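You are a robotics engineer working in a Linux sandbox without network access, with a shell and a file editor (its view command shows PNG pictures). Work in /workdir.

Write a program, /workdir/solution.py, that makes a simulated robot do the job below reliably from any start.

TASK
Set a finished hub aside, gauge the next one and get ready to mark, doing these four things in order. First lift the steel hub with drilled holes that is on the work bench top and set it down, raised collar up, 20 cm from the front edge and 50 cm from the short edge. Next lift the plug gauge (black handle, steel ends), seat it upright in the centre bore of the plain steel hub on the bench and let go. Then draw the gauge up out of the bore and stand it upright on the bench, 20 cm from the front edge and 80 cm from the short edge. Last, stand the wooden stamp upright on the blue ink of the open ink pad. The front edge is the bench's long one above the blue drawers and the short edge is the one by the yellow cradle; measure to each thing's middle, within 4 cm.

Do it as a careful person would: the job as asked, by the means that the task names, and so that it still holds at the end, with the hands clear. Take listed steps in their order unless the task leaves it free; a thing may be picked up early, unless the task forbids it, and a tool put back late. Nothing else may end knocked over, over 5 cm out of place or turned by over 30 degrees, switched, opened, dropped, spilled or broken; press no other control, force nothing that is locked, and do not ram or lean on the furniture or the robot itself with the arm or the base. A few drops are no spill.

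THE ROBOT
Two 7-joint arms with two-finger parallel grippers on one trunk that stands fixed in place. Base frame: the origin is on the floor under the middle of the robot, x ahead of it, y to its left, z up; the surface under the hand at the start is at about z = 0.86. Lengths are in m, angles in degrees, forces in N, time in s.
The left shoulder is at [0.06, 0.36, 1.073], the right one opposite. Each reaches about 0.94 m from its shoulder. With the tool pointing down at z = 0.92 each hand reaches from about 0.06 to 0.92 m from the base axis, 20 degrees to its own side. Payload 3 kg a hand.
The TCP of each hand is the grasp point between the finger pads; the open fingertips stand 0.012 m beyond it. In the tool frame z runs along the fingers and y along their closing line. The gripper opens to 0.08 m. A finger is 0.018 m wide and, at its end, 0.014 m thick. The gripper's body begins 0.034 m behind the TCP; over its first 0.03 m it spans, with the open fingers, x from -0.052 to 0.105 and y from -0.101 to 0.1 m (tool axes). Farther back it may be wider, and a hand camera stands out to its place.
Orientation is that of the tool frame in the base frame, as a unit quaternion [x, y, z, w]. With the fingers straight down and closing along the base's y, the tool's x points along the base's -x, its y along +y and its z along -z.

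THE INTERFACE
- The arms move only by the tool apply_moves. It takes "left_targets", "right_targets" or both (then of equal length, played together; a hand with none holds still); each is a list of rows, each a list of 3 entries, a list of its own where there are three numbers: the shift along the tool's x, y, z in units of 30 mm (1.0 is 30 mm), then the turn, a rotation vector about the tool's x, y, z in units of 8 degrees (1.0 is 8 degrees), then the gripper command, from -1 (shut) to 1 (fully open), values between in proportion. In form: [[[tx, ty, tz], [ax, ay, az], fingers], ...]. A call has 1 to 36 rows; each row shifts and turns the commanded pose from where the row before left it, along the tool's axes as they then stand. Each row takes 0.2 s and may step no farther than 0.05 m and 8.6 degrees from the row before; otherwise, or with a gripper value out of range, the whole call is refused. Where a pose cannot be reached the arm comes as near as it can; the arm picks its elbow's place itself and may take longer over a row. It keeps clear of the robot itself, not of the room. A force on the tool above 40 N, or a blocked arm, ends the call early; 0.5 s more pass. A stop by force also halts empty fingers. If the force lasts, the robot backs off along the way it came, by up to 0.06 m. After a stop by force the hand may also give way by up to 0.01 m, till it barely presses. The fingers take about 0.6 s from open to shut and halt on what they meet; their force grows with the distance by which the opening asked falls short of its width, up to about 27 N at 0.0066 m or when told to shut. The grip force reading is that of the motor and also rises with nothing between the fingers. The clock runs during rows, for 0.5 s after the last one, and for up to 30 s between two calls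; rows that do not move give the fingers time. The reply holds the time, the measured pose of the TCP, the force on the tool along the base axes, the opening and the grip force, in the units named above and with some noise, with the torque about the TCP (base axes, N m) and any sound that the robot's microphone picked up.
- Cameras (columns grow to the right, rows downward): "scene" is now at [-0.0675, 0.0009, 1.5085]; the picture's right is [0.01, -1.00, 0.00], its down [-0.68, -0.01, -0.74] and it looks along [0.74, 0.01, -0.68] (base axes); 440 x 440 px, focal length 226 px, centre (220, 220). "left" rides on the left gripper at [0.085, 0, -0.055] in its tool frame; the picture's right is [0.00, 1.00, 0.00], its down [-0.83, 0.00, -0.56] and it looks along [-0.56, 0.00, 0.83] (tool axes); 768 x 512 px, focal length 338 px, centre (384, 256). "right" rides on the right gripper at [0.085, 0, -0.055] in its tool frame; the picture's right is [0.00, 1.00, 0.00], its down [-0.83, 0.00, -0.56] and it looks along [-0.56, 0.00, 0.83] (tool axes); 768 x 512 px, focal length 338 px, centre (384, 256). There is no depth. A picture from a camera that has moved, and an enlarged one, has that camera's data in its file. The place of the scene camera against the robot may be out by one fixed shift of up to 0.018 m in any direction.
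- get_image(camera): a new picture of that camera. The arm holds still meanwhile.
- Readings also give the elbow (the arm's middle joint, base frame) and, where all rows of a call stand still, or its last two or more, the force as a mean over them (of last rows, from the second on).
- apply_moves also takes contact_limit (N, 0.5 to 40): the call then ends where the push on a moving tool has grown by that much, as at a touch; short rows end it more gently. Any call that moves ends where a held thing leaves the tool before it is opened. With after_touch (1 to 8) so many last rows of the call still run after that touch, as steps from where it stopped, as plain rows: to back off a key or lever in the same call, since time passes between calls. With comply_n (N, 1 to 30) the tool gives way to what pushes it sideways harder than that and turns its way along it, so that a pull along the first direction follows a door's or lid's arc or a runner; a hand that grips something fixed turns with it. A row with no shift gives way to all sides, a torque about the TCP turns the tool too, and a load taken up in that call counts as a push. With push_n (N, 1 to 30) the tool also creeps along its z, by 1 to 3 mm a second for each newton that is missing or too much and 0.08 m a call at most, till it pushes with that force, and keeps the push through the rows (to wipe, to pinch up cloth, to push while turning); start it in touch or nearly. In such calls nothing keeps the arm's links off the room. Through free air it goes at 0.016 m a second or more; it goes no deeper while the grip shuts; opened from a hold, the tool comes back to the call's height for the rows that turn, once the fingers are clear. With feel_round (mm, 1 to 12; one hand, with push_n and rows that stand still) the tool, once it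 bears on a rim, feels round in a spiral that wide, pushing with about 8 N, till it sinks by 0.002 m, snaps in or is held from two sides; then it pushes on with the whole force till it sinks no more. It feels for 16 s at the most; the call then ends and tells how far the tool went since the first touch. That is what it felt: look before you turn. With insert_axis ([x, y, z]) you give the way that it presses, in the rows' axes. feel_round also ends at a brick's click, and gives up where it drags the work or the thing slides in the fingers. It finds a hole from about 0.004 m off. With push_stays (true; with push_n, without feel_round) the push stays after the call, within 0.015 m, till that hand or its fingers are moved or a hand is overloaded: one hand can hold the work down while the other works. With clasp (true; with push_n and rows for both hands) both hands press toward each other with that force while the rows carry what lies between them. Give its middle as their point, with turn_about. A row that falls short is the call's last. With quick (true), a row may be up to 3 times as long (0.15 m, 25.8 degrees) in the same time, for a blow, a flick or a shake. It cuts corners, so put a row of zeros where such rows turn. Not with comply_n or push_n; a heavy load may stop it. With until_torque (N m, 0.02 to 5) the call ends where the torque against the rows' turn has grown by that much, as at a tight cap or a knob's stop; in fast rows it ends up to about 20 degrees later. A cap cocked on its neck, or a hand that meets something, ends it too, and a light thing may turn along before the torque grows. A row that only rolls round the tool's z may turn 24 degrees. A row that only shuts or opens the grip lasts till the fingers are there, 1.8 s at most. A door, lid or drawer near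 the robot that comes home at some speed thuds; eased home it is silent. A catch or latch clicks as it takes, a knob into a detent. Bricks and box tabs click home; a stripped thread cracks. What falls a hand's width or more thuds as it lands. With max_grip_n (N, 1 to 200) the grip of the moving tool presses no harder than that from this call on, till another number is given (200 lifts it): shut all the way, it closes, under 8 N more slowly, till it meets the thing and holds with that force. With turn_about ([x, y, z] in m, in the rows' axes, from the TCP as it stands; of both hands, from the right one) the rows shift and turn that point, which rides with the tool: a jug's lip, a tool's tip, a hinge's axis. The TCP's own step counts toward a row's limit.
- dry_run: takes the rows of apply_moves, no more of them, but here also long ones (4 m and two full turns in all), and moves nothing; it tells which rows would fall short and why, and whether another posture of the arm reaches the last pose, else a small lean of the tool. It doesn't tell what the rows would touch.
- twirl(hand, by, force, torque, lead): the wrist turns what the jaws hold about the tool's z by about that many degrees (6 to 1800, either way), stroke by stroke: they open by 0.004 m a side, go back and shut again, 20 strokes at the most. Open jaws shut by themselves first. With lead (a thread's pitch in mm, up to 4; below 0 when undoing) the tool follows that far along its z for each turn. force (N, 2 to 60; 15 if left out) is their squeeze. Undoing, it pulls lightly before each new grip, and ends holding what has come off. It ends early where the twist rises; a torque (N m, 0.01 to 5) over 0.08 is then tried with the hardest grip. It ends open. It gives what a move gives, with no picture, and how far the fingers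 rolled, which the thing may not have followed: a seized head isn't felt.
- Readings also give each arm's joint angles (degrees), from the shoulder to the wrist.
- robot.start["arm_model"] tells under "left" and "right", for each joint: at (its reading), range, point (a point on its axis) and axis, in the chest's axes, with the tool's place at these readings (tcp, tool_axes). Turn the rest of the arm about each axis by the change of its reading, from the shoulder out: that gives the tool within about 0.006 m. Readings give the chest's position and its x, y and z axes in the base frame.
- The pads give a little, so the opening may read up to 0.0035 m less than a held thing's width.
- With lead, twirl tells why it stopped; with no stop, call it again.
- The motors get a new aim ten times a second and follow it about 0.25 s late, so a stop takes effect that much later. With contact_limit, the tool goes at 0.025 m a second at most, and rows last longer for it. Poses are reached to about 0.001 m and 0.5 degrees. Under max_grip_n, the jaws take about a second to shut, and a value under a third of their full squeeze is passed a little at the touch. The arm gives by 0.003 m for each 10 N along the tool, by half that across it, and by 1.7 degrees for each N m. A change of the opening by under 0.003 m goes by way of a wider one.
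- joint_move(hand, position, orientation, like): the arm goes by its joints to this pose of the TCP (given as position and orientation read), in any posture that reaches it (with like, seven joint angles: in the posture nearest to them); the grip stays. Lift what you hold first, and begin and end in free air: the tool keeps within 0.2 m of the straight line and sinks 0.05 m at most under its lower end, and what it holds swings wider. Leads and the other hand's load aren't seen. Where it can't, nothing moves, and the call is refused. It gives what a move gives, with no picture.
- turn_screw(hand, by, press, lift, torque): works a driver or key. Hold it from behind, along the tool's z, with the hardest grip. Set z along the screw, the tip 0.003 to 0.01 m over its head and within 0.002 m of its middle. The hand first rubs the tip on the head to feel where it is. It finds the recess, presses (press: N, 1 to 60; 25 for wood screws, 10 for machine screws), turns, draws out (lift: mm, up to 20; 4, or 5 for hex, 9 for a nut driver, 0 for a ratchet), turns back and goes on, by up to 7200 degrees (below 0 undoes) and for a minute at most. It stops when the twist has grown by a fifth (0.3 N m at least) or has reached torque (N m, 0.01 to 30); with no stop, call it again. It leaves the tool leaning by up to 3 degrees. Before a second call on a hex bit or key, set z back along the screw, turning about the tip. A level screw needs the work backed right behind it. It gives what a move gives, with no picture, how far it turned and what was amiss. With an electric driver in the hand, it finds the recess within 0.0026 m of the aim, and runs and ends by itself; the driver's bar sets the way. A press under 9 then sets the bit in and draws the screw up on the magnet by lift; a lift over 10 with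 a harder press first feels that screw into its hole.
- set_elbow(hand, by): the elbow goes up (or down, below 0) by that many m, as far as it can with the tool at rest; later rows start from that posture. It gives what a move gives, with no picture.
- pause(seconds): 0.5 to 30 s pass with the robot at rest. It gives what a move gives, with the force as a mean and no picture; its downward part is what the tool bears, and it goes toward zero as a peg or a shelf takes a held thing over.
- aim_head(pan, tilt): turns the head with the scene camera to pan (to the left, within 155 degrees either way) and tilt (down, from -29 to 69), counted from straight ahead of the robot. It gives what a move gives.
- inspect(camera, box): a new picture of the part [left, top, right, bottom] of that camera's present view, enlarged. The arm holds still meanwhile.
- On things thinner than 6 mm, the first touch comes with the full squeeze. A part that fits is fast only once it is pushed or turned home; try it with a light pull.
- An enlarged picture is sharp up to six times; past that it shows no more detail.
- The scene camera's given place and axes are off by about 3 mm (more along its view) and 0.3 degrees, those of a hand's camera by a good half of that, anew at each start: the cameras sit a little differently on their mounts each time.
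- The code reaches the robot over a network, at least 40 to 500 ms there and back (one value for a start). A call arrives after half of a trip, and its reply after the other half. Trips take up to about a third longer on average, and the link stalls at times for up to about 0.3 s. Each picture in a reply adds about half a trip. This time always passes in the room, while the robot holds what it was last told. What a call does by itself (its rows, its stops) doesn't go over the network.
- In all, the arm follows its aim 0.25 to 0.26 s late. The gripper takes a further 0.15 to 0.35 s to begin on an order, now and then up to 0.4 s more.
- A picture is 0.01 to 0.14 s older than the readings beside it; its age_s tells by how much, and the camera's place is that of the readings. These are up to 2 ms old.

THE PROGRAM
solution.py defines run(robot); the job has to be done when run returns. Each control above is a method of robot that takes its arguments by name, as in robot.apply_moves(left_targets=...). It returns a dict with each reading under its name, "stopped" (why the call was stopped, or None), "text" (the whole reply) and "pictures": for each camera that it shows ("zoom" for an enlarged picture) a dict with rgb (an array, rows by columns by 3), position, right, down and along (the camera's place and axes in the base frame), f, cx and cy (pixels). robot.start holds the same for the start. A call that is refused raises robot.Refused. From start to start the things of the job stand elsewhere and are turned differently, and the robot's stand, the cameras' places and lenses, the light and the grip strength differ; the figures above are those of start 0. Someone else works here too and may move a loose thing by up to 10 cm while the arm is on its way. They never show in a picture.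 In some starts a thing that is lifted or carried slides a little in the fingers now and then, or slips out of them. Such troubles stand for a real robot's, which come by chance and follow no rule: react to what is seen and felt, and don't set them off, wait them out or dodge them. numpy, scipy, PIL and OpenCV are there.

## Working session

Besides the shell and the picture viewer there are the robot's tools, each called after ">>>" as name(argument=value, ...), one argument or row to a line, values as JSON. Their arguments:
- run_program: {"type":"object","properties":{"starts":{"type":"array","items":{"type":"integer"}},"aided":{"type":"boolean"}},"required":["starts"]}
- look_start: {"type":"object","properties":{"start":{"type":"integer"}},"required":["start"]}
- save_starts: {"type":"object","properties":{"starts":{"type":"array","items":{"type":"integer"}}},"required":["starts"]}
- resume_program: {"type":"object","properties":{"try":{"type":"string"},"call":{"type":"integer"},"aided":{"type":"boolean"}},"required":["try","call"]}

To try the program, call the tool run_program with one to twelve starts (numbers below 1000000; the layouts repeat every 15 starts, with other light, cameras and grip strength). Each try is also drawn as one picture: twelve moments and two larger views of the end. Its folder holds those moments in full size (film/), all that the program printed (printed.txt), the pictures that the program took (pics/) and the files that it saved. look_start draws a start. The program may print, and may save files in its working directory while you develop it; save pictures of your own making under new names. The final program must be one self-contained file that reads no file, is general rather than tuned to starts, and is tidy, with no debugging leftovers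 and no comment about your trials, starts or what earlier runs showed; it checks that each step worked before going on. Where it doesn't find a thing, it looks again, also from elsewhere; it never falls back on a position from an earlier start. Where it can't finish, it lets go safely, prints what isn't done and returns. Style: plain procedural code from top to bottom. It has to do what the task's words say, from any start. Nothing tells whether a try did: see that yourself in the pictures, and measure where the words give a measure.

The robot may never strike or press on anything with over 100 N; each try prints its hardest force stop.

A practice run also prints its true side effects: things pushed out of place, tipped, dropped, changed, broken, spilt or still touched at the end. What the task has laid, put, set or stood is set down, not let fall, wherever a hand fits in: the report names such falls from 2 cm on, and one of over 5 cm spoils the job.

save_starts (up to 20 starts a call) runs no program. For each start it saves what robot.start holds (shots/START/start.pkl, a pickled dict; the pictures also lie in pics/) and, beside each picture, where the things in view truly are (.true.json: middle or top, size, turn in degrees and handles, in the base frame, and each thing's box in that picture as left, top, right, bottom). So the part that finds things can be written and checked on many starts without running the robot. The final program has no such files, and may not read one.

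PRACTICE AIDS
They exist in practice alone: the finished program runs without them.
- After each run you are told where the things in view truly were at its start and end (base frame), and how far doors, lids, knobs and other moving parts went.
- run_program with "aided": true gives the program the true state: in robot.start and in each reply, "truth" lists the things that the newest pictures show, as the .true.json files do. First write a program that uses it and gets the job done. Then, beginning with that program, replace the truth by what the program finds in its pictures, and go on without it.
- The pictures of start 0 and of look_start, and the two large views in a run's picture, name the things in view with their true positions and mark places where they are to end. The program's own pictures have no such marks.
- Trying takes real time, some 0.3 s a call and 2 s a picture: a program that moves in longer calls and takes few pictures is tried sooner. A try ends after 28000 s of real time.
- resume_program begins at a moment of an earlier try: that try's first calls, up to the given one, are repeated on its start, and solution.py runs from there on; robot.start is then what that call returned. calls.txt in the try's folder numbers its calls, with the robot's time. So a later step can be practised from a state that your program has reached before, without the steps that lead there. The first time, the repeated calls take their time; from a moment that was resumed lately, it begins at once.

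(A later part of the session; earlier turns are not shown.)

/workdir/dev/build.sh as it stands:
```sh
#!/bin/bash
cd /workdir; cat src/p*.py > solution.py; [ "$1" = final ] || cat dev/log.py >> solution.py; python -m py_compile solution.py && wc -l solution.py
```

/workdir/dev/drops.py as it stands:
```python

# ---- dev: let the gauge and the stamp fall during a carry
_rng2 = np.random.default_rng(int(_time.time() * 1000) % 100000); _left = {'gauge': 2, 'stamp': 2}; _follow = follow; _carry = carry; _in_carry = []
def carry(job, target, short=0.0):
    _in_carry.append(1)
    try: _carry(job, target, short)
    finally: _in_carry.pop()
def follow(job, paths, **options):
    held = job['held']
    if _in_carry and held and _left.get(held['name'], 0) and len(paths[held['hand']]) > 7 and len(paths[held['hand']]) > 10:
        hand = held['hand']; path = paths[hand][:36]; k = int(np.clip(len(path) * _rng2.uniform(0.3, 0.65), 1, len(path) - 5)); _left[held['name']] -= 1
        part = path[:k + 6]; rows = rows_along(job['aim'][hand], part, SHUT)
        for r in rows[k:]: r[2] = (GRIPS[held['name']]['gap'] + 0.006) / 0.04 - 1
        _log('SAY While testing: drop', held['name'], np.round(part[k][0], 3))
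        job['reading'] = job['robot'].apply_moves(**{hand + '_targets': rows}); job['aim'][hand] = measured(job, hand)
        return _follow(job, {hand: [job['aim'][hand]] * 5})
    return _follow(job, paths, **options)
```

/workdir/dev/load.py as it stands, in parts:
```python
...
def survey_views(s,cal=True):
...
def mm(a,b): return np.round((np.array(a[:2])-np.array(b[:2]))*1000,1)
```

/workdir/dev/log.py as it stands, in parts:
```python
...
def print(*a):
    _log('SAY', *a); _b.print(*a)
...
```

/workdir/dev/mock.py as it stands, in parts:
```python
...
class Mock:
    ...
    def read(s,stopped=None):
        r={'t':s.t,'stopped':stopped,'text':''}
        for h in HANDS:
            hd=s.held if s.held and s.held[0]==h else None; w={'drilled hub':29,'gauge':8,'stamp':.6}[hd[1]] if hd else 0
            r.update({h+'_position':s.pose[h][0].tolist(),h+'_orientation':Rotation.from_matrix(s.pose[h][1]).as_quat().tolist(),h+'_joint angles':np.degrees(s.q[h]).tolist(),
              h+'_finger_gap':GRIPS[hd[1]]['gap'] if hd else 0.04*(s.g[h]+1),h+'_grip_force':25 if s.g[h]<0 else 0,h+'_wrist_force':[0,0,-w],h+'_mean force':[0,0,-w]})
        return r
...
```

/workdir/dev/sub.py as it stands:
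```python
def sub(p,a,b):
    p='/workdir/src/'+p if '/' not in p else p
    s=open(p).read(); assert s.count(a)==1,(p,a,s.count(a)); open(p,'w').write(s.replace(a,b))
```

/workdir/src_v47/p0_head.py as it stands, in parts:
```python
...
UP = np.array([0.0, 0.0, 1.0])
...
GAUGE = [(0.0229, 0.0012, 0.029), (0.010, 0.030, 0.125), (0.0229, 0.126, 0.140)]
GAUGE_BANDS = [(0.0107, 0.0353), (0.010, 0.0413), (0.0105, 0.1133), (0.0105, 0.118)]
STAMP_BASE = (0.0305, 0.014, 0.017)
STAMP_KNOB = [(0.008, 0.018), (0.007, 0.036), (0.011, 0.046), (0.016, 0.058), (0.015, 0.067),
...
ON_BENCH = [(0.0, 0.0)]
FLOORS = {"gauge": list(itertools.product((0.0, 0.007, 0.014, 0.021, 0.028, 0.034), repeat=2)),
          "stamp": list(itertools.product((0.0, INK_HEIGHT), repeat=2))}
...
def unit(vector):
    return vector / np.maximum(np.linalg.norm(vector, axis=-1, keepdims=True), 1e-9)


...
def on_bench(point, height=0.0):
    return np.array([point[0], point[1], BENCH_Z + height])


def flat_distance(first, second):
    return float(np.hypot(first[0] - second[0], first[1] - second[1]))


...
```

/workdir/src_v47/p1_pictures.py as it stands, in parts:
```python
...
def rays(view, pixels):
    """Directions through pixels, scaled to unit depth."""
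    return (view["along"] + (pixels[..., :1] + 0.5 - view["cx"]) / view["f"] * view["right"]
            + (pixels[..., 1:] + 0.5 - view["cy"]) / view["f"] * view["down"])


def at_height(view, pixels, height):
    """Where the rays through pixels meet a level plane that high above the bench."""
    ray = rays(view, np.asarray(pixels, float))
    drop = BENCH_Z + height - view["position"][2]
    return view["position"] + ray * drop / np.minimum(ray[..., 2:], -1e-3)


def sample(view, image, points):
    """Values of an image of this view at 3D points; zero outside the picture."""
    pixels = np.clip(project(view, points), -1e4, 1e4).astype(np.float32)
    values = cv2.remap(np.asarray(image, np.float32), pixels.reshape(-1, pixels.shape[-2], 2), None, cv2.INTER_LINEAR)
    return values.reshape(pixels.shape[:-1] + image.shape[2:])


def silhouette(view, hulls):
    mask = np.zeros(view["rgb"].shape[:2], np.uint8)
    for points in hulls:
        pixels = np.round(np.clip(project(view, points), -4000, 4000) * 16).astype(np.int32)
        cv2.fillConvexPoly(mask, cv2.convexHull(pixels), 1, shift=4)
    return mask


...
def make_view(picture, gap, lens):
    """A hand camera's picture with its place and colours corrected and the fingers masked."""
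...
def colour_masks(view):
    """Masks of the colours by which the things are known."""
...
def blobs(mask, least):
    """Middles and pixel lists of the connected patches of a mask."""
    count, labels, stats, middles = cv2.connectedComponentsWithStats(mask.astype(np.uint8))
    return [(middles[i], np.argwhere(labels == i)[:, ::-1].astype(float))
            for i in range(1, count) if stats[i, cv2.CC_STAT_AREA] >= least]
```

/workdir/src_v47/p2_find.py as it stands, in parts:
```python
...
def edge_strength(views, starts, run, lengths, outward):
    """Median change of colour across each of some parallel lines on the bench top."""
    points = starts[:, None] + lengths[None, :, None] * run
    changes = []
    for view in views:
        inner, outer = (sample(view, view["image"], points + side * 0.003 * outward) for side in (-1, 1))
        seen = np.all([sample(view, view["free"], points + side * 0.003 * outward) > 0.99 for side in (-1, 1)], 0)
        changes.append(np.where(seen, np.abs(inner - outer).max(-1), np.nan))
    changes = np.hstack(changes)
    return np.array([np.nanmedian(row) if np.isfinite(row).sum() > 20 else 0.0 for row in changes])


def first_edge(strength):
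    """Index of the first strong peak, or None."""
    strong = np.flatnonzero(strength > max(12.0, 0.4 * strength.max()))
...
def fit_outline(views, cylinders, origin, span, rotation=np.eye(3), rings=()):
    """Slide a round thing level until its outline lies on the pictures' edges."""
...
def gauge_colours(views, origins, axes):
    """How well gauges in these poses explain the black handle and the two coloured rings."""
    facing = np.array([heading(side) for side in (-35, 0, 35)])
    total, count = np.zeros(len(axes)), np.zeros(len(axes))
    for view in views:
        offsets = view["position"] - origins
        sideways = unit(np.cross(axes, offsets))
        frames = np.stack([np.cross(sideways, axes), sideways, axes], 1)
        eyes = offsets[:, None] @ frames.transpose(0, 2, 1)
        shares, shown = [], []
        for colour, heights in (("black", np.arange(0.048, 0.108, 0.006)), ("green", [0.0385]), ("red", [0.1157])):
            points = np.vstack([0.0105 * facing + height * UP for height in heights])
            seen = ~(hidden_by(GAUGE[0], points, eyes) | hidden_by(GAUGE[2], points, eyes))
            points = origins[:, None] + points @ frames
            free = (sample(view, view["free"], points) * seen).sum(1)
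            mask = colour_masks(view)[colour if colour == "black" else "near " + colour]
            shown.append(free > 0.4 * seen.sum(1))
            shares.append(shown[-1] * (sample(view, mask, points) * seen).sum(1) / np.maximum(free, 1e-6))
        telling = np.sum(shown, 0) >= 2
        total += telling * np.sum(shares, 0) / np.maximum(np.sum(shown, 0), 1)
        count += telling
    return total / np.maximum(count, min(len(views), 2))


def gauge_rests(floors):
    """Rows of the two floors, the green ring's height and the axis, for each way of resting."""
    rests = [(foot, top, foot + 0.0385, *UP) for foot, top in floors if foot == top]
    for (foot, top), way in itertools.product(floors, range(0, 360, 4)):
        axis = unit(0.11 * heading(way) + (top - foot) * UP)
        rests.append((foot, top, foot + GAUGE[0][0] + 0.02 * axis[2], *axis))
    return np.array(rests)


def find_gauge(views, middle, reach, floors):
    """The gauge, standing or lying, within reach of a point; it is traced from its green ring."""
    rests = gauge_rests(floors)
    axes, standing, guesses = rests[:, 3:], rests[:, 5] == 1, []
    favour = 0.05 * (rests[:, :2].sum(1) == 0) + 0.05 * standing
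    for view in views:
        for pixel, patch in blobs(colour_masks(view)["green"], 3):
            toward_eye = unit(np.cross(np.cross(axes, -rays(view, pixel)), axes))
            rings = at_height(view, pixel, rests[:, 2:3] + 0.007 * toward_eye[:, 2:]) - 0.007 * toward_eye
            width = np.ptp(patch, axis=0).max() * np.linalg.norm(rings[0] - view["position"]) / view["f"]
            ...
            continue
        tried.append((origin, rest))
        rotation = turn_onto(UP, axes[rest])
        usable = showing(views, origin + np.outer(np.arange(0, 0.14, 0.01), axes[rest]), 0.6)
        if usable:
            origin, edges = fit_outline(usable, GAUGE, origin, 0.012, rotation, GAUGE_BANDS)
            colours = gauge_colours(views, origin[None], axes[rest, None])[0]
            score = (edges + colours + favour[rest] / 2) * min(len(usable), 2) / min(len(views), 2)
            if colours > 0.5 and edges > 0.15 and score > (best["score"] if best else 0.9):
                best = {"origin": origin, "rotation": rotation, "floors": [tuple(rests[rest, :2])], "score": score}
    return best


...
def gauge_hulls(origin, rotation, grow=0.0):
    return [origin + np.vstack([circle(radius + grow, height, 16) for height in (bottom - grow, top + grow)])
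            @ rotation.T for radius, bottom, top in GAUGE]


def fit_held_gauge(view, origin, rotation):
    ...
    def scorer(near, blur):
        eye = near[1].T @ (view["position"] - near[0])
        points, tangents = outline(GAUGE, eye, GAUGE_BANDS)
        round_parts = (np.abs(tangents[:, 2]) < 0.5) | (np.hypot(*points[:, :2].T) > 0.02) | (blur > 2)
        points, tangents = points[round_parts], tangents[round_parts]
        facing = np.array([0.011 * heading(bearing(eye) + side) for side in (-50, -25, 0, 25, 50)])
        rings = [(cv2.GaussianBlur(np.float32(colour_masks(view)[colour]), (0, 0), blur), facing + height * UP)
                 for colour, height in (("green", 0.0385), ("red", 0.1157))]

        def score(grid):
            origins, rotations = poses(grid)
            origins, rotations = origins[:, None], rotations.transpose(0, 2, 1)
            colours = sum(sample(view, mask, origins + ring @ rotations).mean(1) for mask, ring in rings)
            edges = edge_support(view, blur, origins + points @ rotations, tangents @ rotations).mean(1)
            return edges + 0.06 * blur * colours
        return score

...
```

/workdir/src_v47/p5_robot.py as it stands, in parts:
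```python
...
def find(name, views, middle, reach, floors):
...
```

View /workdir/dev/a.png

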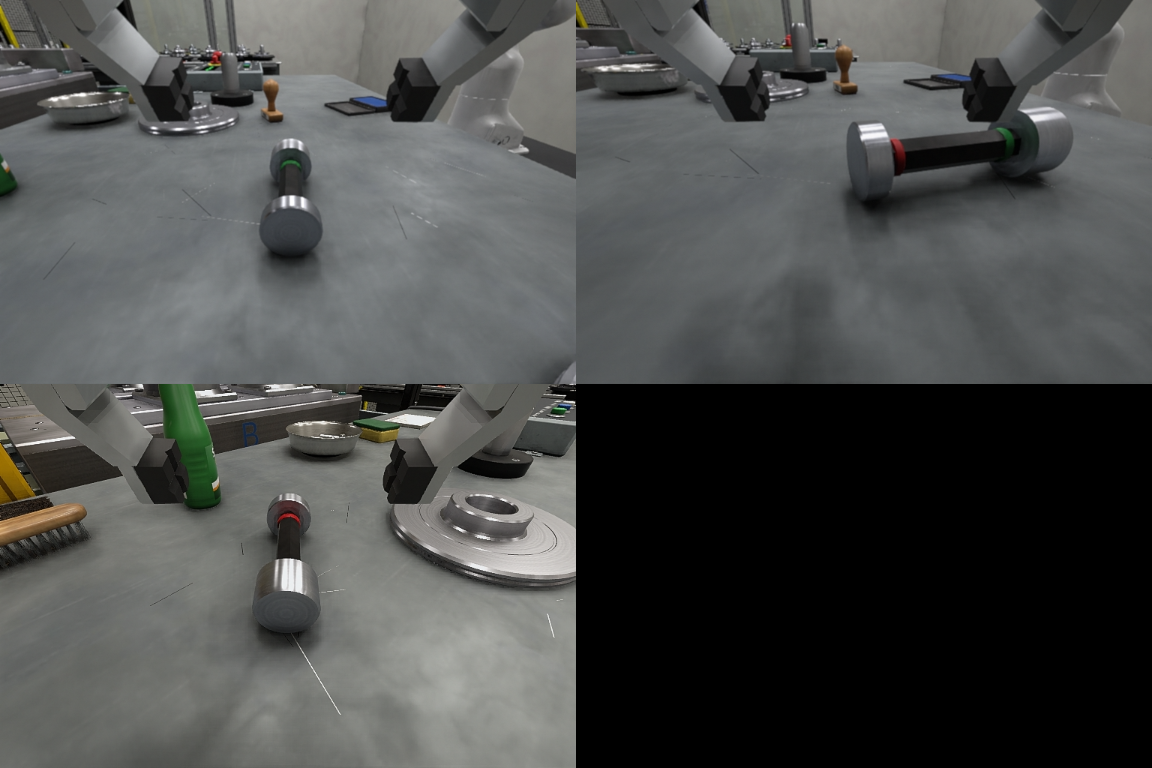

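```bash
cd /workdir && cat dev/t20.py | head -40; grep -n "0.0385\|0.1157" src/*.py; cat > /tmp/edit4.py <<'EOF'
import sys; sys.path.insert(0,'/workdir/dev')
from sub import sub
sub('p0_head.py','''STAMP_BASE =''','''GAUGE_RINGS = [("green", 0.0385), ("red", 0.1157)]
STAMP_BASE =''')
f='p2_find.py'
sub(f,'''        for colour, heights in (("black", np.arange(0.048, 0.108, 0.006)), ("green", [0.0385]), ("red", [0.1157])):
            points = np.vstack([0.0105 * facing + height * UP for height in heights])
''','''        for colour, heights in [("black", np.arange(0.048, 0.108, 0.006)), *GAUGE_RINGS]:
            points = np.vstack([0.0105 * facing + height * UP for height in np.atleast_1d(heights)])
''')
sub(f,'''    """Rows of the two floors, the green ring's height and the axis, for each way of resting."""
    rests = [(foot, top, foot + 0.0385, *UP) for foot, top in floors if foot == top]''','''    """Rows of the two floors, the origin's height and the axis, for each way of resting."""
    rests = [(foot, top, foot, *UP) for foot, top in floors if foot == top]''')
sub(f,'''foot + GAUGE[0][0] + 0.02 * axis[2], *axis))''','''foot + GAUGE[0][0] - 0.0185 * axis[2], *axis))''')
sub(f,'''it is traced from its green ring."""''','''it is traced from its coloured rings."""''')
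sub(f,'''    for view in views:
        for pixel, patch in blobs(colour_masks(view)["green"], 3):
            toward_eye = unit(np.cross(np.cross(axes, -rays(view, pixel)), axes))
            rings = at_height(view, pixel, rests[:, 2:3] + 0.007 * toward_eye[:, 2:]) - 0.007 * toward_eye
            width = np.ptp(patch, axis=0).max() * np.linalg.norm(rings[0] - view["position"]) / view["f"]
            if flat_distance(rings[0], middle) > reach + 0.04 or width > 0.05:
                continue
            origins = rings - 0.0385 * axes
            plausible = gauge_colours([view], origins, axes) > 0.45
''','''    for view, (colour, height) in itertools.product(views, GAUGE_RINGS):
        for pixel, patch in blobs(colour_masks(view)[colour], 3):
            offsets = height * axes + 0.007 * unit(np.cross(np.cross(axes, -rays(view, pixel)), axes))
            spots = at_height(view, pixel, rests[:, 2:3] + offsets[:, 2:])
            origins = spots - offsets
            widths = np.ptp(patch, axis=0).max() * ((spots - view["position"]) @ view["along"]) / view["f"]
            plausible = (np.linalg.norm((origins - middle)[:, :2], axis=1) < reach + 0.04) & (widths < 0.05)
            if plausible.any():
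                plausible &= gauge_colours([view], origins, axes) > 0.45
''')
sub(f,'''                 for colour, height in (("green", 0.0385), ("red", 0.1157))]''','''                 for colour, height in GAUGE_RINGS]''')
EOF
cp -r src /tmp/src_before; python /tmp/edit4.py; dev/build.sh; awk 'length>120' src/*.py
cat > dev/t32.py <<'EOF'
# gauge finder on saved close views: old source against new
import sys,glob,pickle,numpy as np,time
def load(d):
    g={}; exec(''.join(open(f).read() for f in sorted(glob.glob(d+'/p*.py'))),g); return g
A,B=load('/tmp/src_before'),load('/workdir/src')
rng=np.random.default_rng(0); n=0; stats={}
for f in sorted(sum((glob.glob(p) for p in sys.argv[1:]),[])):
    d=pickle.load(open(f,'rb')); tr=d['truth'].get('bore plug gauge'); t=d['things'].get('gauge')
    if not tr or not t or d['held'] or 'floors' not in t: continue
    mid=np.array(tr[0]); pic=d['picture']
    if np.linalg.norm(pic['position']-mid)>0.3 or np.linalg.norm(t['origin']-mid)>0.2: continue
    px=A['project'](pic,mid)
    if not (100<px[0]<668 and 60<px[1]<450): continue
    res=[]
    for G in (A,B):
        v=G['make_view'](pic,d['gap'],d['lens']); t0=time.time(); r=G['find_gauge']([v],t['origin'],0.14,t['floors'])
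        res.append((None if r is None else round(1000*np.linalg.norm(r['origin']+0.07*r['rotation'][:,2]-mid),1), r and round(r['score'],2), round(time.time()-t0,1)))
    kind='lying' if tr[2]>45 else 'standing'; stats.setdefault(kind,[]).append([99 if r[0] is None else r[0] for r in res]+[r[2] for r in res])
    if any(r[0] is None or r[0]>5 for r in res): print(f[5:],kind,res,flush=True)
for k,v in stats.items(): v=np.array(v); print(k,len(v),'median',np.median(v,0),'bad',(v[:,:2]>5).sum(0))
EOF
export OMP_NUM_THREADS=1; (python dev/t32.py 'runs/059_*/v*.pkl' 'runs/058_*/v*.pkl' > /tmp/a.txt &  python dev/t32.py 'runs/056_*/v*.pkl' 'runs/055_*/v*.pkl' > /tmp/b.txt; wait); cat /tmp/a.txt /tmp/b.txt
```

```text
exec(open('/workdir/dev/load.py').read())
for s in range(15):
    try: V,truth,lens=survey_views(s)
    except FileNotFoundError: continue
    V=V[0]+V[1]; T={t['name']:t for t in truth if 'centre' in t} if isinstance(truth,list) else truth
    out=[]
    for name,k in (('gauge','bore plug gauge'),('stamp','rubber stamp')):
        for fl in (ON_BENCH,FLOORS[name]):
            t0=time.time(); f=find(name,V,on_bench((0.7,0)),0.7,fl)
            out.append(f"{name[0]} {mm(f['origin'],T[k]['centre'])} z{f['origin'][2]-BENCH_Z:.3f} up{f['rotation'][2,2]:.0f} {f['score']:.2f} {time.time()-t0:.1f}s" if f else 'NONE')
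    print(s,' | '.join(out),flush=True)
src/p2_find.py:161:        for colour, heights in (("black", np.arange(0.048, 0.108, 0.006)), ("green", [0.0385]), ("red", [0.1157])):
src/p2_find.py:177:    rests = [(foot, top, foot + 0.0385, *UP) for foot, top in floors if foot == top]
src/p2_find.py:196:            origins = rings - 0.0385 * axes
src/p2_find.py:368:                 for colour, height in (("green", 0.0385), ("red", 0.1157))]
1892 solution.py
058_start0/v82.pkl standing [(None, None, 0.2), (None, None, 0.2)]
059_start0/v53.pkl standing [(None, None, 0.2), (None, None, 0.1)]
059_start1/v26.pkl lying [(None, None, 0.0), (np.float64(2.2), np.float64(1.32), 0.2)]
059_start13/v27.pkl lying [(None, None, 0.2), (np.float64(2.7), np.float64(1.24), 0.2)]
059_start14/v32.pkl standing [(np.float64(7.2), np.float64(1.33), 0.2), (np.float64(7.2), np.float64(1.33), 0.2)]
standing 111 median [1.1 1.1 0.2 0.2] bad [3 3]
lying 46 median [2.1 2.1 0.2 0.2] bad [2 0]
055_start0/v56.pkl lying [(np.float64(5.1), np.float64(1.41), 0.2), (np.float64(5.1), np.float64(1.41), 0.2)]
055_start0/v64.pkl standing [(None, None, 0.1), (None, None, 0.1)]
055_start3/v40.pkl standing [(None, None, 0.0), (None, None, 0.0)]
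055_start5/v48.pkl standing [(None, None, 0.2), (None, None, 0.2)]
056_start12/v63.pkl standing [(None, None, 0.2), (None, None, 0.2)]
056_start12/v64.pkl standing [(None, None, 0.0), (None, None, 0.0)]
056_start14/v47.pkl standing [(None, None, 0.1), (None, None, 0.1)]
056_start14/v48.pkl standing [(None, None, 0.0), (None, None, 0.0)]
056_start2/v43.pkl lying [(None, None, 0.0), (np.float64(2.6), np.float64(1.23), 0.2)]
056_start2/v67.pkl lying [(None, None, 0.2), (None, None, 0.2)]
056_start2/v81.pkl standing [(None, None, 0.0), (None, None, 0.0)]
056_start4/v13.pkl standing [(None, None, 0.0), (None, None, 0.0)]
056_start8/v47.pkl standing [(None, None, 0.2), (None, None, 0.2)]
056_start8/v48.pkl standing [(None, None, 0.0), (None, None, 0.0)]
standing 151 median [1.  1.  0.2 0.2] bad [11 11]
lying 13 median [2.4 2.2 0.2 0.2] bad [3 2]
```

```bash
cd /workdir && python - <<'EOF'
import pickle,cv2,numpy as np
ims=[]
for f in ('056_start2/v67','056_start2/v81','056_start4/v13','055_start3/v40'):
    d=pickle.load(open(f'/workdir/runs/{f}.pkl','rb')); ims.append(cv2.resize(d['picture']['rgb'][::-1,::-1],(576,384))); t=d['things']['gauge']; print(f,d['truth'].get('bore plug gauge'),np.round(t['origin'],3),np.round(t['rotation'][:,2],2),t['floors'])
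cv2.imwrite('/workdir/dev/a.png',np.vstack([np.hstack(ims[:2]),np.hstack(ims[2:])])[...,::-1])
EOF
grep -E "SAY|PLAN|TRUTH bore|SEE v.. gauge" runs/056_start2/log.txt | sed 's/TRUTH bore plug gauge.*->/T/; s/ err.*//; s/q\[.*\]//' | cut -c1-110 | sed -n 14,44p
```

```text
056_start2/v67 ([0.397, -0.064, 0.883], 132.0, 90) [ 0.45  -0.021  0.883] [-0.77 -0.64 -0.  ] [(np.float64(0.0), np.float64(0.0))]
056_start2/v81 ([0.453, -0.016, 0.93], 161.0, 0) [ 0.433 -0.02   0.86 ] [0. 0. 1.] [(np.float64(0.0), np.float64(0.0))]
056_start4/v13 ([0.529, 0.099, 0.93], 7.0, 0) [0.529 0.1   0.86 ] [0. 0. 1.] [(np.float64(0.0), np.float64(0.0))]
055_start3/v40 ([0.571, 0.019, 0.93], -131.0, 0) [0.569 0.02  0.86 ] [0. 0. 1.] [(np.float64(0.0), np.float64(0.0))]
PLAN gauge right cost 0.0 lean 20 cam -160 
  SEE v30 gauge [ 0.6533 -0.1397  0.86  ] moved 0.6 score 1.54
  SEE v31 gauge [ 0.6531 -0.1399  0.86  ] moved 0.2 score 1.36
      T ([0.653, -0.139, 0.979], -170.0, 0)
SAY While testing: drop gauge [ 0.453 -0.005  1.038]
SAY Trying to stand the gauge on the bench: the gauge is not in the fingers
      T ([0.389, -0.069, 0.883], 132.0, 90)
PLAN gauge left cost 1.5 lean 5 cam 40 
SAY Trying to stand the gauge on the bench: the gauge is not in sight where it was
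PLAN gauge left cost 2.7 lean 15 cam -140 
  SEE v54 gauge [ 0.4427 -0.0218  0.8829] moved 2.6 score 1.29
  SEE v55 gauge [ 0.4432 -0.0216  0.8829] moved 0.5 score 1.34
SAY Trying to stand the gauge on the bench: the gauge is not in the fingers
      T ([0.397, -0.064, 0.883], 132.0, 90)
PLAN gauge left cost 1.0 lean 15 cam 44 
  SEE v66 gauge [ 0.4496 -0.0207  0.8829] moved 7.0 score 1.22
SAY Trying to stand the gauge on the bench: the gauge is not in sight where it was
PLAN gauge right cost 4.5 lean 5 cam -136 
  SEE v78 gauge [ 0.4489 -0.0192  0.8829] moved 4.9 score 1.00
  SEE v79 gauge [ 0.449  -0.0167  0.8829] moved 2.5 score 1.31
      T ([0.464, -0.015, 0.943], 161.0, 8)
      T ([0.453, -0.016, 0.93], 161.0, 0)
SAY Trying to stand the gauge on the bench: the gauge is not in sight where it was
PLAN gauge right cost 0.0 lean 20 cam -139 
  SEE v92 gauge [ 0.4525 -0.0172  0.86  ] moved 1.4 score 1.55
  SEE v93 gauge [ 0.454  -0.0162  0.86  ] moved 1.8 score 1.33
      T ([0.417, 0.017, 0.956], 161.0, 0)
      T ([0.42, 0.017, 0.93], 161.0, 0)
  SEE v95 gauge [0.4201 0.0168 0.86  ] moved 0.8 score 1.55
PLAN stamp left cost 1.0 lean 15 cam 100 
SAY While testing: drop stamp [ 0.349 -0.334  0.956]
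```

View /workdir/dev/a.png

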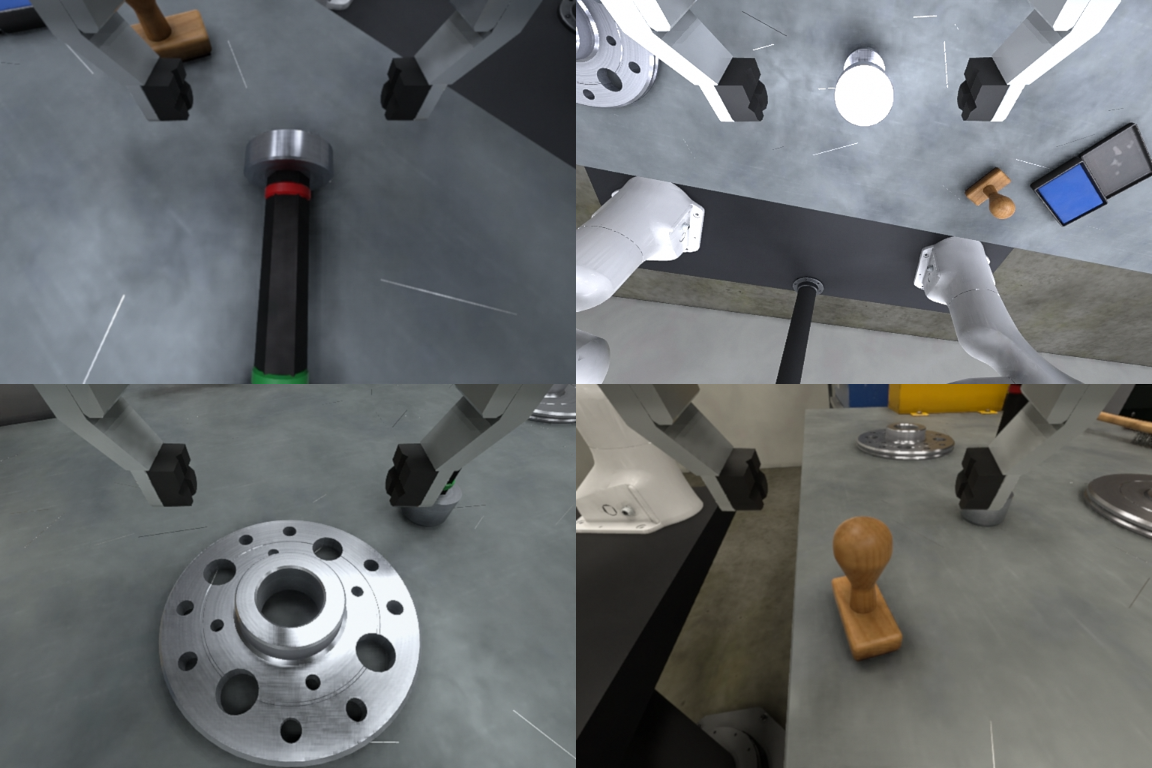

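```bash
cd /workdir && cat > dev/t33.py <<'EOF'
import sys,glob,pickle,numpy as np
exec(''.join(open(f).read() for f in sorted(glob.glob('/workdir/src/p*.py'))))
np.set_printoptions(suppress=True,precision=4)
d=pickle.load(open(sys.argv[1],'rb')); view=make_view(d['picture'],d['gap'],d['lens']); t=d['things']['gauge']
o,R=t['origin'],t['rotation']
print(gauge_colours([view],o[None],R[None,:,2]))
print(sample(view,view['free'],(o+np.outer(np.arange(0,0.14,0.01),R[:,2]))[None]).mean())
print(fit_outline([view],GAUGE,o,0.012,R,GAUGE_BANDS))
M=colour_masks(view)
for c,h in GAUGE_RINGS:
    for px,patch in blobs(M[c],3):
        s=at_height(view,px,0.03); print(c,px,len(patch),s,np.ptp(patch,axis=0).max()*((s-view['position'])@view['along'])/view['f'])
print(sample(view,view['image'],(o+np.outer(np.arange(0.048,0.108,0.012),R[:,2])+0.0105*UP)[None]))
EOF
python dev/t33.py runs/056_start2/v67.pkl
```

```text
[1.]
0.73333335
(array([ 0.4496, -0.0217,  0.8829]), 0.1524219581284917)
green [396.0874   7.3531] 1144 [ 0.4172 -0.0466  0.89  ] 0.02125169028419016
red [384.0951 258.4284] 1146 [ 0.3604 -0.0966  0.89  ] 0.021799374271337824
[[[42.6119 38.8374 39.1102]
  [46.5078 42.4384 42.9302]
  [45.4024 41.9247 41.9354]
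  [41.6439 39.1759 39.3744]
  [33.1438 30.6321 30.5729]]]
```

```bash
cd /workdir && python - <<'EOF'
import sys; sys.path.insert(0,'/workdir/dev')
from sub import sub
sub('p2_find.py','edges > 0.15 and','edges > 0.1 and')
EOF
cat > dev/t34.py <<'EOF'
exec(open('/workdir/dev/load.py').read())
for s in map(int,sys.argv[1:]):
    V,truth,lens=survey_views(s)
    V=V[0]+V[1]; T={t['name']:t for t in truth if 'centre' in t} if isinstance(truth,list) else truth
    out=[]; c=on_bench(T['bore plug gauge']['centre'])
    for fl,mid,reach in ((ON_BENCH,on_bench((0.7,0)),0.7),(FLOORS['gauge'],c,0.25)):
        t0=time.time(); f=find('gauge',V,mid,reach,fl)
        out.append(f"{mm(f['origin'],c)} up{f['rotation'][2,2]:.0f} {f['score']:.2f} {time.time()-t0:.1f}s" if f else 'NONE')
    for v in V:
        m=cv2.dilate(silhouette(v,gauge_hulls(c,np.eye(3),0.006)),np.ones((3,3)))>0; v['image'][m]=128
        for k in [k for k in v if k=='masks' or isinstance(k,tuple)]: del v[k]
    for fl,mid,reach in ((ON_BENCH,on_bench((0.7,0)),0.7),(FLOORS['gauge'],c,0.25)):
        f=find('gauge',V,mid,reach,fl); out.append(f"FALSE {f['origin']} {f['score']:.2f}" if f else 'ok')
    print(s,' | '.join(out),flush=True)
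EOF
export OMP_NUM_THREADS=1; seq 0 14 | xargs -P 2 -n 1 python dev/t34.py | sort -n; python dev/t32.py 'runs/056_start2/v*.pkl'
```

```text
0 [ 3.1 -0.2] up1 1.44 1.7s | [ 3.1 -0.2] up1 1.44 3.1s | ok | ok
1 [-1.7  1.3] up1 1.44 2.0s | [-1.7  1.3] up1 1.44 3.1s | ok | ok
2 [-3.8  0.2] up1 1.41 2.1s | [-3.8  0.2] up1 1.41 4.5s | ok | ok
3 [-1.   0.4] up1 1.38 1.6s | [-1.   0.4] up1 1.38 3.2s | ok | ok
4 [0.5 0.1] up1 1.43 1.8s | [0.5 0.1] up1 1.43 2.1s | ok | ok
5 [-1.3 -0.7] up1 1.39 1.8s | [-1.3 -0.7] up1 1.39 2.8s | ok | ok
6 [-1.4  0.1] up1 1.44 1.5s | [-1.4  0.1] up1 1.44 3.0s | ok | ok
7 [ 0.5 -1.3] up1 1.42 1.7s | [ 0.5 -1.3] up1 1.42 2.1s | ok | ok
8 [-0.   0.5] up1 1.46 1.5s | [-0.   0.5] up1 1.46 1.5s | ok | ok
9 [-0.5 -0.5] up1 1.40 1.6s | [-0.5 -0.5] up1 1.40 3.0s | ok | ok
10 [ 1.1 -1.3] up1 1.46 1.8s | [ 1.1 -1.3] up1 1.46 3.6s | ok | ok
11 [ 1.  -0.8] up1 1.45 1.5s | [ 1.  -0.8] up1 1.45 2.1s | ok | ok
12 [-0.6 -1. ] up1 1.53 1.8s | [-0.6 -1. ] up1 1.53 2.8s | ok | ok
13 [-0.5  1.5] up1 1.46 1.6s | [-0.5  1.5] up1 1.46 2.5s | ok | ok
14 [-2.1  0.8] up1 1.45 1.5s | [-2.1  0.8] up1 1.45 3.4s | ok | ok
056_start2/v43.pkl lying [(None, None, 0.0), (np.float64(2.6), np.float64(1.23), 0.2)]
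056_start2/v67.pkl lying [(None, None, 0.2), (np.float64(3.0), np.float64(1.17), 0.2)]
056_start2/v81.pkl standing [(None, None, 0.0), (None, None, 0.0)]
standing 11 median [0.6 0.6 0.2 0.2] bad [1 1]
lying 7 median [2.2 2.2 0.2 0.2] bad [2 0]
```

```bash
cd /workdir && cat > dev/forcehaul.py <<'EOF'

# ---- dev: prefer a haul after each drop
_pick_up = pick_up; _lay_down = lay_down
def pick_up(job, name, target_of):
    global HAUL_COST
    HAUL_COST = -30
    return _pick_up(job, name, target_of)
def lay_down(job):
    global HAUL_COST
    HAUL_COST = 8
    _lay_down(job)
EOF
dev/build.sh; cat dev/drops.py dev/forcehaul.py >> solution.py
```

```text
1892 solution.py
```

>>> run_program(
  starts=[8,9,10,11,5,7],
  aided=true,
)

```text
start 8: the program ran to its end; ended at 820 s after 311 calls; force stops 0; side effects: none; picture: runs/060_start8/film.png
truly, at the start (base frame, m): drilled steel hub middle [0.728, 0.063, 0.877], turned 118.0 degrees; work bench top [0.74, -0.3, 0.86], turned -90.0 degrees; bore plug gauge middle [0.55, -0.077, 0.93], turned -104.0 degrees; hub bore top [0.733, -0.323, 0.86], turned -164.0 degrees; rubber stamp middle [0.563, -0.15, 0.899], turned 83.0 degrees; ink pad top [0.571, -0.543, 0.874], turned 93.0 degrees; ink pad middle [0.535, -0.545, 0.868], turned 93.0 degrees; plain steel hub middle [0.733, -0.323, 0.877], turned -124.0 degrees; small spray bottle trigger middle [0.961, -0.03, 1.04], turned to -0.0 degrees (shut 0.0, open 20.0); left bench drawer middle [0.491, 0.2, 0.731], slid to 0.0 (shut 0.0, open 0.34)
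truly, at the end (base frame, m): drilled steel hub middle [0.52, 0.271, 0.877], turned 119.0 degrees; work bench top [0.74, -0.3, 0.86], turned -90.0 degrees; bore plug gauge middle [0.518, -0.029, 0.93], turned -105.0 degrees; hub bore top [0.733, -0.323, 0.86], turned -164.0 degrees; rubber stamp middle [0.57, -0.544, 0.913], turned 94.0 degrees; ink pad top [0.571, -0.543, 0.874], turned 93.0 degrees; ink pad middle [0.535, -0.545, 0.868], turned 93.0 degrees
truly, parts that move: small spray bottle trigger turns from 0 (shut) to 20 (open) degrees: -0 at the start, -0 to -0 on the way, -0 at the end; left bench drawer slides from 0 (shut) to 340 (open) mm: 0 at the start, 0 to 0 on the way, 0 at the end; right bench drawer slides from 0 (shut) to 340 (open) mm: 0 at the start, 0 to 0 on the way, 0 at the end; feeder index button slides from 0 (shut) to 4 (open) mm: -0 at the start, -0 to -0 on the way, -0 at the end; fixture clamp switch turns from 0 (shut) to 90 (open) degrees: 0 at the start, 0 to 0 on the way, 0 at the end; main switch turns from 0 (shut) to 90 (open) degrees: 90 at the start, 90 to 90 on the way, 90 at the end; reset button slides from 0 (shut) to 4 (open) mm: -0 at the start, -0 to -0 on the way, -0 at the end; mark button slides from 0 (shut) to 4 (open) mm: -0 at the start, -0 to -0 on the way, -0 at the end
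Trying to seat the gauge in the plain hub: the gauge is not in the fingers
Trying to stand the gauge on the bench: the gauge is not in the fingers
Trying to stand the stamp on the ink: the stamp is not in the fingers
Trying to stand the stamp on the ink: the fingers met something on their way to the stamp
Trying to stand the stamp on the ink: the fingers met something on their way to the stamp
Trying to stand the stamp on the ink: the stamp is not in the fingers
All four steps are done.

start 9: the program ran to its end; ended at 597 s after 207 calls; force stops 0; side effects: none; picture: runs/060_start9/film.png
truly, at the start (base frame, m): drilled steel hub middle [0.818, 0.273, 0.877], turned -33.0 degrees; work bench top [0.79, -0.2, 0.86], turned -90.0 degrees; bore plug gauge middle [0.74, 0.038, 0.93], turned 148.0 degrees; hub bore top [0.873, -0.152, 0.86], turned 51.0 degrees; rubber stamp middle [0.635, -0.248, 0.899], turned 106.0 degrees; ink pad top [0.506, -0.234, 0.874], turned 106.0 degrees; ink pad middle [0.471, -0.244, 0.868], turned 106.0 degrees; plain steel hub middle [0.873, -0.152, 0.877], turned 91.0 degrees; left bench drawer middle [0.541, 0.3, 0.731], slid to 0.0 (shut 0.0, open 0.34); right bench drawer middle [0.541, -0.42, 0.731], slid to 0.0 (shut 0.0, open 0.34); feeder index button middle [0.775, -0.595, 0.93], slid to -0.0 (shut 0.0, open 0.004)
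truly, at the end (base frame, m): drilled steel hub middle [0.57, 0.368, 0.877], turned -32.0 degrees; work bench top [0.79, -0.2, 0.86], turned -90.0 degrees; bore plug gauge middle [0.569, 0.07, 0.93], turned 148.0 degrees; hub bore top [0.873, -0.152, 0.86], turned 51.0 degrees; rubber stamp middle [0.508, -0.229, 0.913], turned 118.0 degrees; ink pad top [0.506, -0.234, 0.874], turned 106.0 degrees
truly, parts that move: left bench drawer slides from 0 (shut) to 340 (open) mm: 0 at the start, 0 to 0 on the way, 0 at the end; right bench drawer slides from 0 (shut) to 340 (open) mm: 0 at the start, 0 to 0 on the way, 0 at the end; feeder index button slides from 0 (shut) to 4 (open) mm: -0 at the start, -0 to -0 on the way, -0 at the end; small spray bottle trigger turns from 0 (shut) to 20 (open) degrees: -0 at the start, -0 to -0 on the way, -0 at the end; mark button slides from 0 (shut) to 4 (open) mm: -0 at the start, -0 to -0 on the way, -0 at the end
Trying to stand the gauge on the bench: the gauge is not in the fingers
Trying to stand the gauge on the bench: the gauge is not in the fingers
Trying to stand the stamp on the ink: the stamp is not in the fingers
All four steps are done.

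start 10: the program ran to its end; ended at 733 s after 262 calls; force stops 0; side effects: none; picture: runs/060_start10/film.png
truly, at the start (base frame, m): drilled steel hub middle [0.757, 0.254, 0.877], turned -167.0 degrees; work bench top [0.79, -0.2, 0.86], turned -90.0 degrees; bore plug gauge middle [0.969, 0.195, 0.93], turned 55.0 degrees; hub bore top [0.852, -0.2, 0.86], turned -38.0 degrees; rubber stamp middle [0.704, -0.002, 0.899], turned -32.0 degrees; ink pad top [0.556, -0.384, 0.874], turned 100.0 degrees; plain steel hub middle [0.852, -0.2, 0.877], turned 2.0 degrees; ink pad middle [0.52, -0.39, 0.868], turned 100.0 degrees; left bench drawer middle [0.541, 0.3, 0.731], slid to 0.0 (shut 0.0, open 0.34)
truly, at the end (base frame, m): drilled steel hub middle [0.572, 0.368, 0.877], turned -166.0 degrees; work bench top [0.79, -0.2, 0.86], turned -90.0 degrees; bore plug gauge middle [0.569, 0.068, 0.93], turned 58.0 degrees; hub bore top [0.852, -0.2, 0.86], turned -38.0 degrees; rubber stamp middle [0.562, -0.163, 0.899], turned -60.0 degrees; ink pad top [0.556, -0.384, 0.874], turned 100.0 degrees; ink pad middle [0.52, -0.39, 0.868], turned 100.0 degrees; right bench drawer middle [0.541, -0.42, 0.731], slid to 0.0 (shut 0.0, open 0.34)
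truly, parts that move: left bench drawer slides from 0 (shut) to 340 (open) mm: 0 at the start, 0 to 0 on the way, 0 at the end; small spray bottle trigger turns from 0 (shut) to 20 (open) degrees: -0 at the start, -0 to -0 on the way, -0 at the end; right bench drawer slides from 0 (shut) to 340 (open) mm: 0 at the start, 0 to 0 on the way, 0 at the end
Trying to seat the gauge in the plain hub: the gauge is not in the fingers
Trying to seat the gauge in the plain hub: the gauge is not in the fingers
Trying to stand the stamp on the ink: the stamp is not in the fingers
Trying to stand the stamp on the ink: the stamp is not in sight where it was
Trying to stand the stamp on the ink: a hand fell short of its pose
While drawing back: a hand fell short of its pose
While drawing back: a hand fell short of its pose
Trying to stand the stamp on the ink: a hand fell short of its pose
While drawing back: a hand fell short of its pose
While drawing back: a hand fell short of its pose
Trying to stand the stamp on the ink: a hand fell short of its pose
While drawing back: a hand fell short of its pose
While drawing back: a hand fell short of its pose
Trying to stand the stamp on the ink: a hand fell short of its pose
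While drawing back: a hand fell short of its pose
While drawing back: a hand fell short of its pose
Trying to stand the stamp on the ink: a hand fell short of its pose
While drawing back: a hand fell short of its pose
While drawing back: a hand fell short of its pose
Trying to stand the stamp on the ink: a hand fell short of its pose
While drawing back: a hand fell short of its pose
While drawing back: a hand fell short of its pose
Trying to stand the stamp on the ink: a hand fell short of its pose
While drawing back: a hand fell short of its pose
While drawing back: a hand fell short of its pose
Trying to stand the stamp on the ink: a hand fell short of its pose
While drawing back: a hand fell short of its pose
While drawing back: a hand fell short of its pose
While drawing back: a hand fell short of its pose
While drawing back: a hand fell short of its pose
Not done: stand the stamp on the ink

start 11: the program ran to its end; ended at 672 s after 275 calls; force stops 0; side effects: none; picture: runs/060_start11/film.png
truly, at the start (base frame, m): drilled steel hub middle [0.691, 0.463, 0.877], turned -105.0 degrees; work bench top [0.69, -0.25, 0.86], turned -90.0 degrees; bore plug gauge middle [0.537, 0.109, 0.93], turned -15.0 degrees; hub bore top [0.762, 0.156, 0.86], turned 135.0 degrees; rubber stamp middle [0.443, -0.08, 0.899], turned -68.0 degrees; ink pad top [0.378, -0.235, 0.874], turned 172.0 degrees; small spray bottle trigger middle [0.911, 0.02, 1.04], turned to -0.0 degrees (shut 0.0, open 20.0); small spray bottle middle [0.94, 0.01, 0.972], turned -20.0 degrees; plain steel hub middle [0.762, 0.156, 0.877], turned 175.0 degrees; ink pad middle [0.373, -0.271, 0.868], turned 172.0 degrees; bolt middle [0.98, -0.26, 0.883], turned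 -2.0 degrees; left bench drawer middle [0.441, 0.25, 0.731], slid to 0.0 (shut 0.0, open 0.34); bolt middle [0.98, -0.29, 0.883], turned 0.0 degrees; steel parts dish middle [0.98, -0.29, 0.881], turned -90.0 degrees
truly, at the end (base frame, m): drilled steel hub middle [0.472, 0.318, 0.877], turned -104.0 degrees; work bench top [0.69, -0.25, 0.86], turned -90.0 degrees; bore plug gauge middle [0.471, 0.02, 0.93], turned -71.0 degrees; hub bore top [0.762, 0.156, 0.86], turned 135.0 degrees; rubber stamp middle [0.377, -0.238, 0.913], turned -4.0 degrees; ink pad top [0.378, -0.235, 0.874], turned 172.0 degrees; feeder index button middle [0.675, -0.645, 0.93], slid to -0.0 (shut 0.0, open 0.004)
truly, parts that move: small spray bottle trigger turns from 0 (shut) to 20 (open) degrees: -0 at the start, -0 to -0 on the way, -0 at the end; left bench drawer slides from 0 (shut) to 340 (open) mm: 0 at the start, 0 to 0 on the way, 0 at the end; feeder index button slides from 0 (shut) to 4 (open) mm: -0 at the start, -0 to -0 on the way, -0 at the end; right bench drawer slides from 0 (shut) to 340 (open) mm: 0 at the start, 0 to 0 on the way, 0 at the end
Trying to stand the gauge on the bench: the gauge is not in the fingers
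Trying to stand the gauge on the bench: the gauge is not in the fingers
Trying to stand the stamp on the ink: the stamp is not in the fingers
Trying to stand the stamp on the ink: the stamp is not in the fingers
All four steps are done.

start 5: the program ran to its end; ended at 511 s after 207 calls; force stops 0; side effects: bore plug gauge was let fall 4 cm into its place; picture: runs/060_start5/film.png
truly, at the start (base frame, m): drilled steel hub middle [0.626, 0.317, 0.877], turned 86.0 degrees; work bench top [0.74, -0.25, 0.86], turned -90.0 degrees; bore plug gauge middle [0.65, 0.035, 0.93], turned 14.0 degrees; hub bore top [0.716, -0.12, 0.86], turned 59.0 degrees; rubber stamp middle [0.526, -0.118, 0.899], turned -122.0 degrees; ink pad top [0.396, -0.155, 0.874], turned 17.0 degrees; ink pad middle [0.385, -0.12, 0.868], turned 17.0 degrees; plain steel hub middle [0.716, -0.12, 0.877], turned 99.0 degrees; left bench drawer middle [0.491, 0.25, 0.731], slid to 0.0 (shut 0.0, open 0.34)
truly, at the end (base frame, m): drilled steel hub middle [0.521, 0.318, 0.877], turned 86.0 degrees; work bench top [0.74, -0.25, 0.86], turned -90.0 degrees; bore plug gauge middle [0.519, 0.022, 0.93], turned 14.0 degrees; hub bore top [0.716, -0.12, 0.86], turned 59.0 degrees; rubber stamp middle [0.395, -0.15, 0.913], turned -165.0 degrees; ink pad top [0.396, -0.155, 0.874], turned 17.0 degrees
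truly, parts that move: left bench drawer slides from 0 (shut) to 340 (open) mm: 0 at the start, 0 to 0 on the way, 0 at the end; small spray bottle trigger turns from 0 (shut) to 20 (open) degrees: -0 at the start, -0 to -0 on the way, -0 at the end; right bench drawer slides from 0 (shut) to 340 (open) mm: 0 at the start, 0 to 0 on the way, 0 at the end
Trying to stand the gauge on the bench: the gauge is not in the fingers
Trying to stand the stamp on the ink: the stamp is not in the fingers
Trying to stand the stamp on the ink: the stamp is not in the fingers
All four steps are done.

start 7: the program ran to its end; ended at 516 s after 205 calls; force stops 0; side effects: none; picture: runs/060_start7/film.png
truly, at the start (base frame, m): drilled steel hub middle [0.764, 0.398, 0.877], turned 94.0 degrees; work bench top [0.69, -0.3, 0.86], turned -90.0 degrees; bore plug gauge middle [0.535, 0.12, 0.93], turned 132.0 degrees; hub bore top [0.706, -0.068, 0.86], turned -8.0 degrees; rubber stamp middle [0.617, -0.243, 0.899], turned 88.0 degrees; ink pad top [0.475, -0.362, 0.874], turned 35.0 degrees; ink pad middle [0.454, -0.332, 0.868], turned 35.0 degrees; plain steel hub middle [0.706, -0.068, 0.877], turned 32.0 degrees; small spray bottle trigger middle [0.911, -0.03, 1.04], turned to -0.0 degrees (shut 0.0, open 20.0); small spray bottle middle [0.94, -0.04, 0.972], turned -20.0 degrees
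truly, at the end (base frame, m): drilled steel hub middle [0.473, 0.268, 0.877], turned 94.0 degrees; work bench top [0.69, -0.3, 0.86], turned -90.0 degrees; bore plug gauge middle [0.471, -0.032, 0.93], turned 132.0 degrees; hub bore top [0.706, -0.068, 0.86], turned -8.0 degrees; rubber stamp middle [0.476, -0.366, 0.913], turned -146.0 degrees; ink pad top [0.474, -0.362, 0.874], turned 35.0 degrees; ink pad middle [0.453, -0.333, 0.868], turned 35.0 degrees
truly, parts that move: small spray bottle trigger turns from 0 (shut) to 20 (open) degrees: -0 at the start, -0 to -0 on the way, -0 at the end; left bench drawer slides from 0 (shut) to 340 (open) mm: 0 at the start, 0 to 0 on the way, 0 at the end; right bench drawer slides from 0 (shut) to 340 (open) mm: 0 at the start, 0 to 0 on the way, 0 at the end; feeder index button slides from 0 (shut) to 4 (open) mm: -0 at the start, -0 to -0 on the way, -0 at the end
Trying to stand the gauge on the bench: the gauge is not in the fingers
Trying to stand the stamp on the ink: the stamp is not in the fingers
Trying to stand the stamp on the ink: the stamp is not in the fingers
All four steps are done.
```

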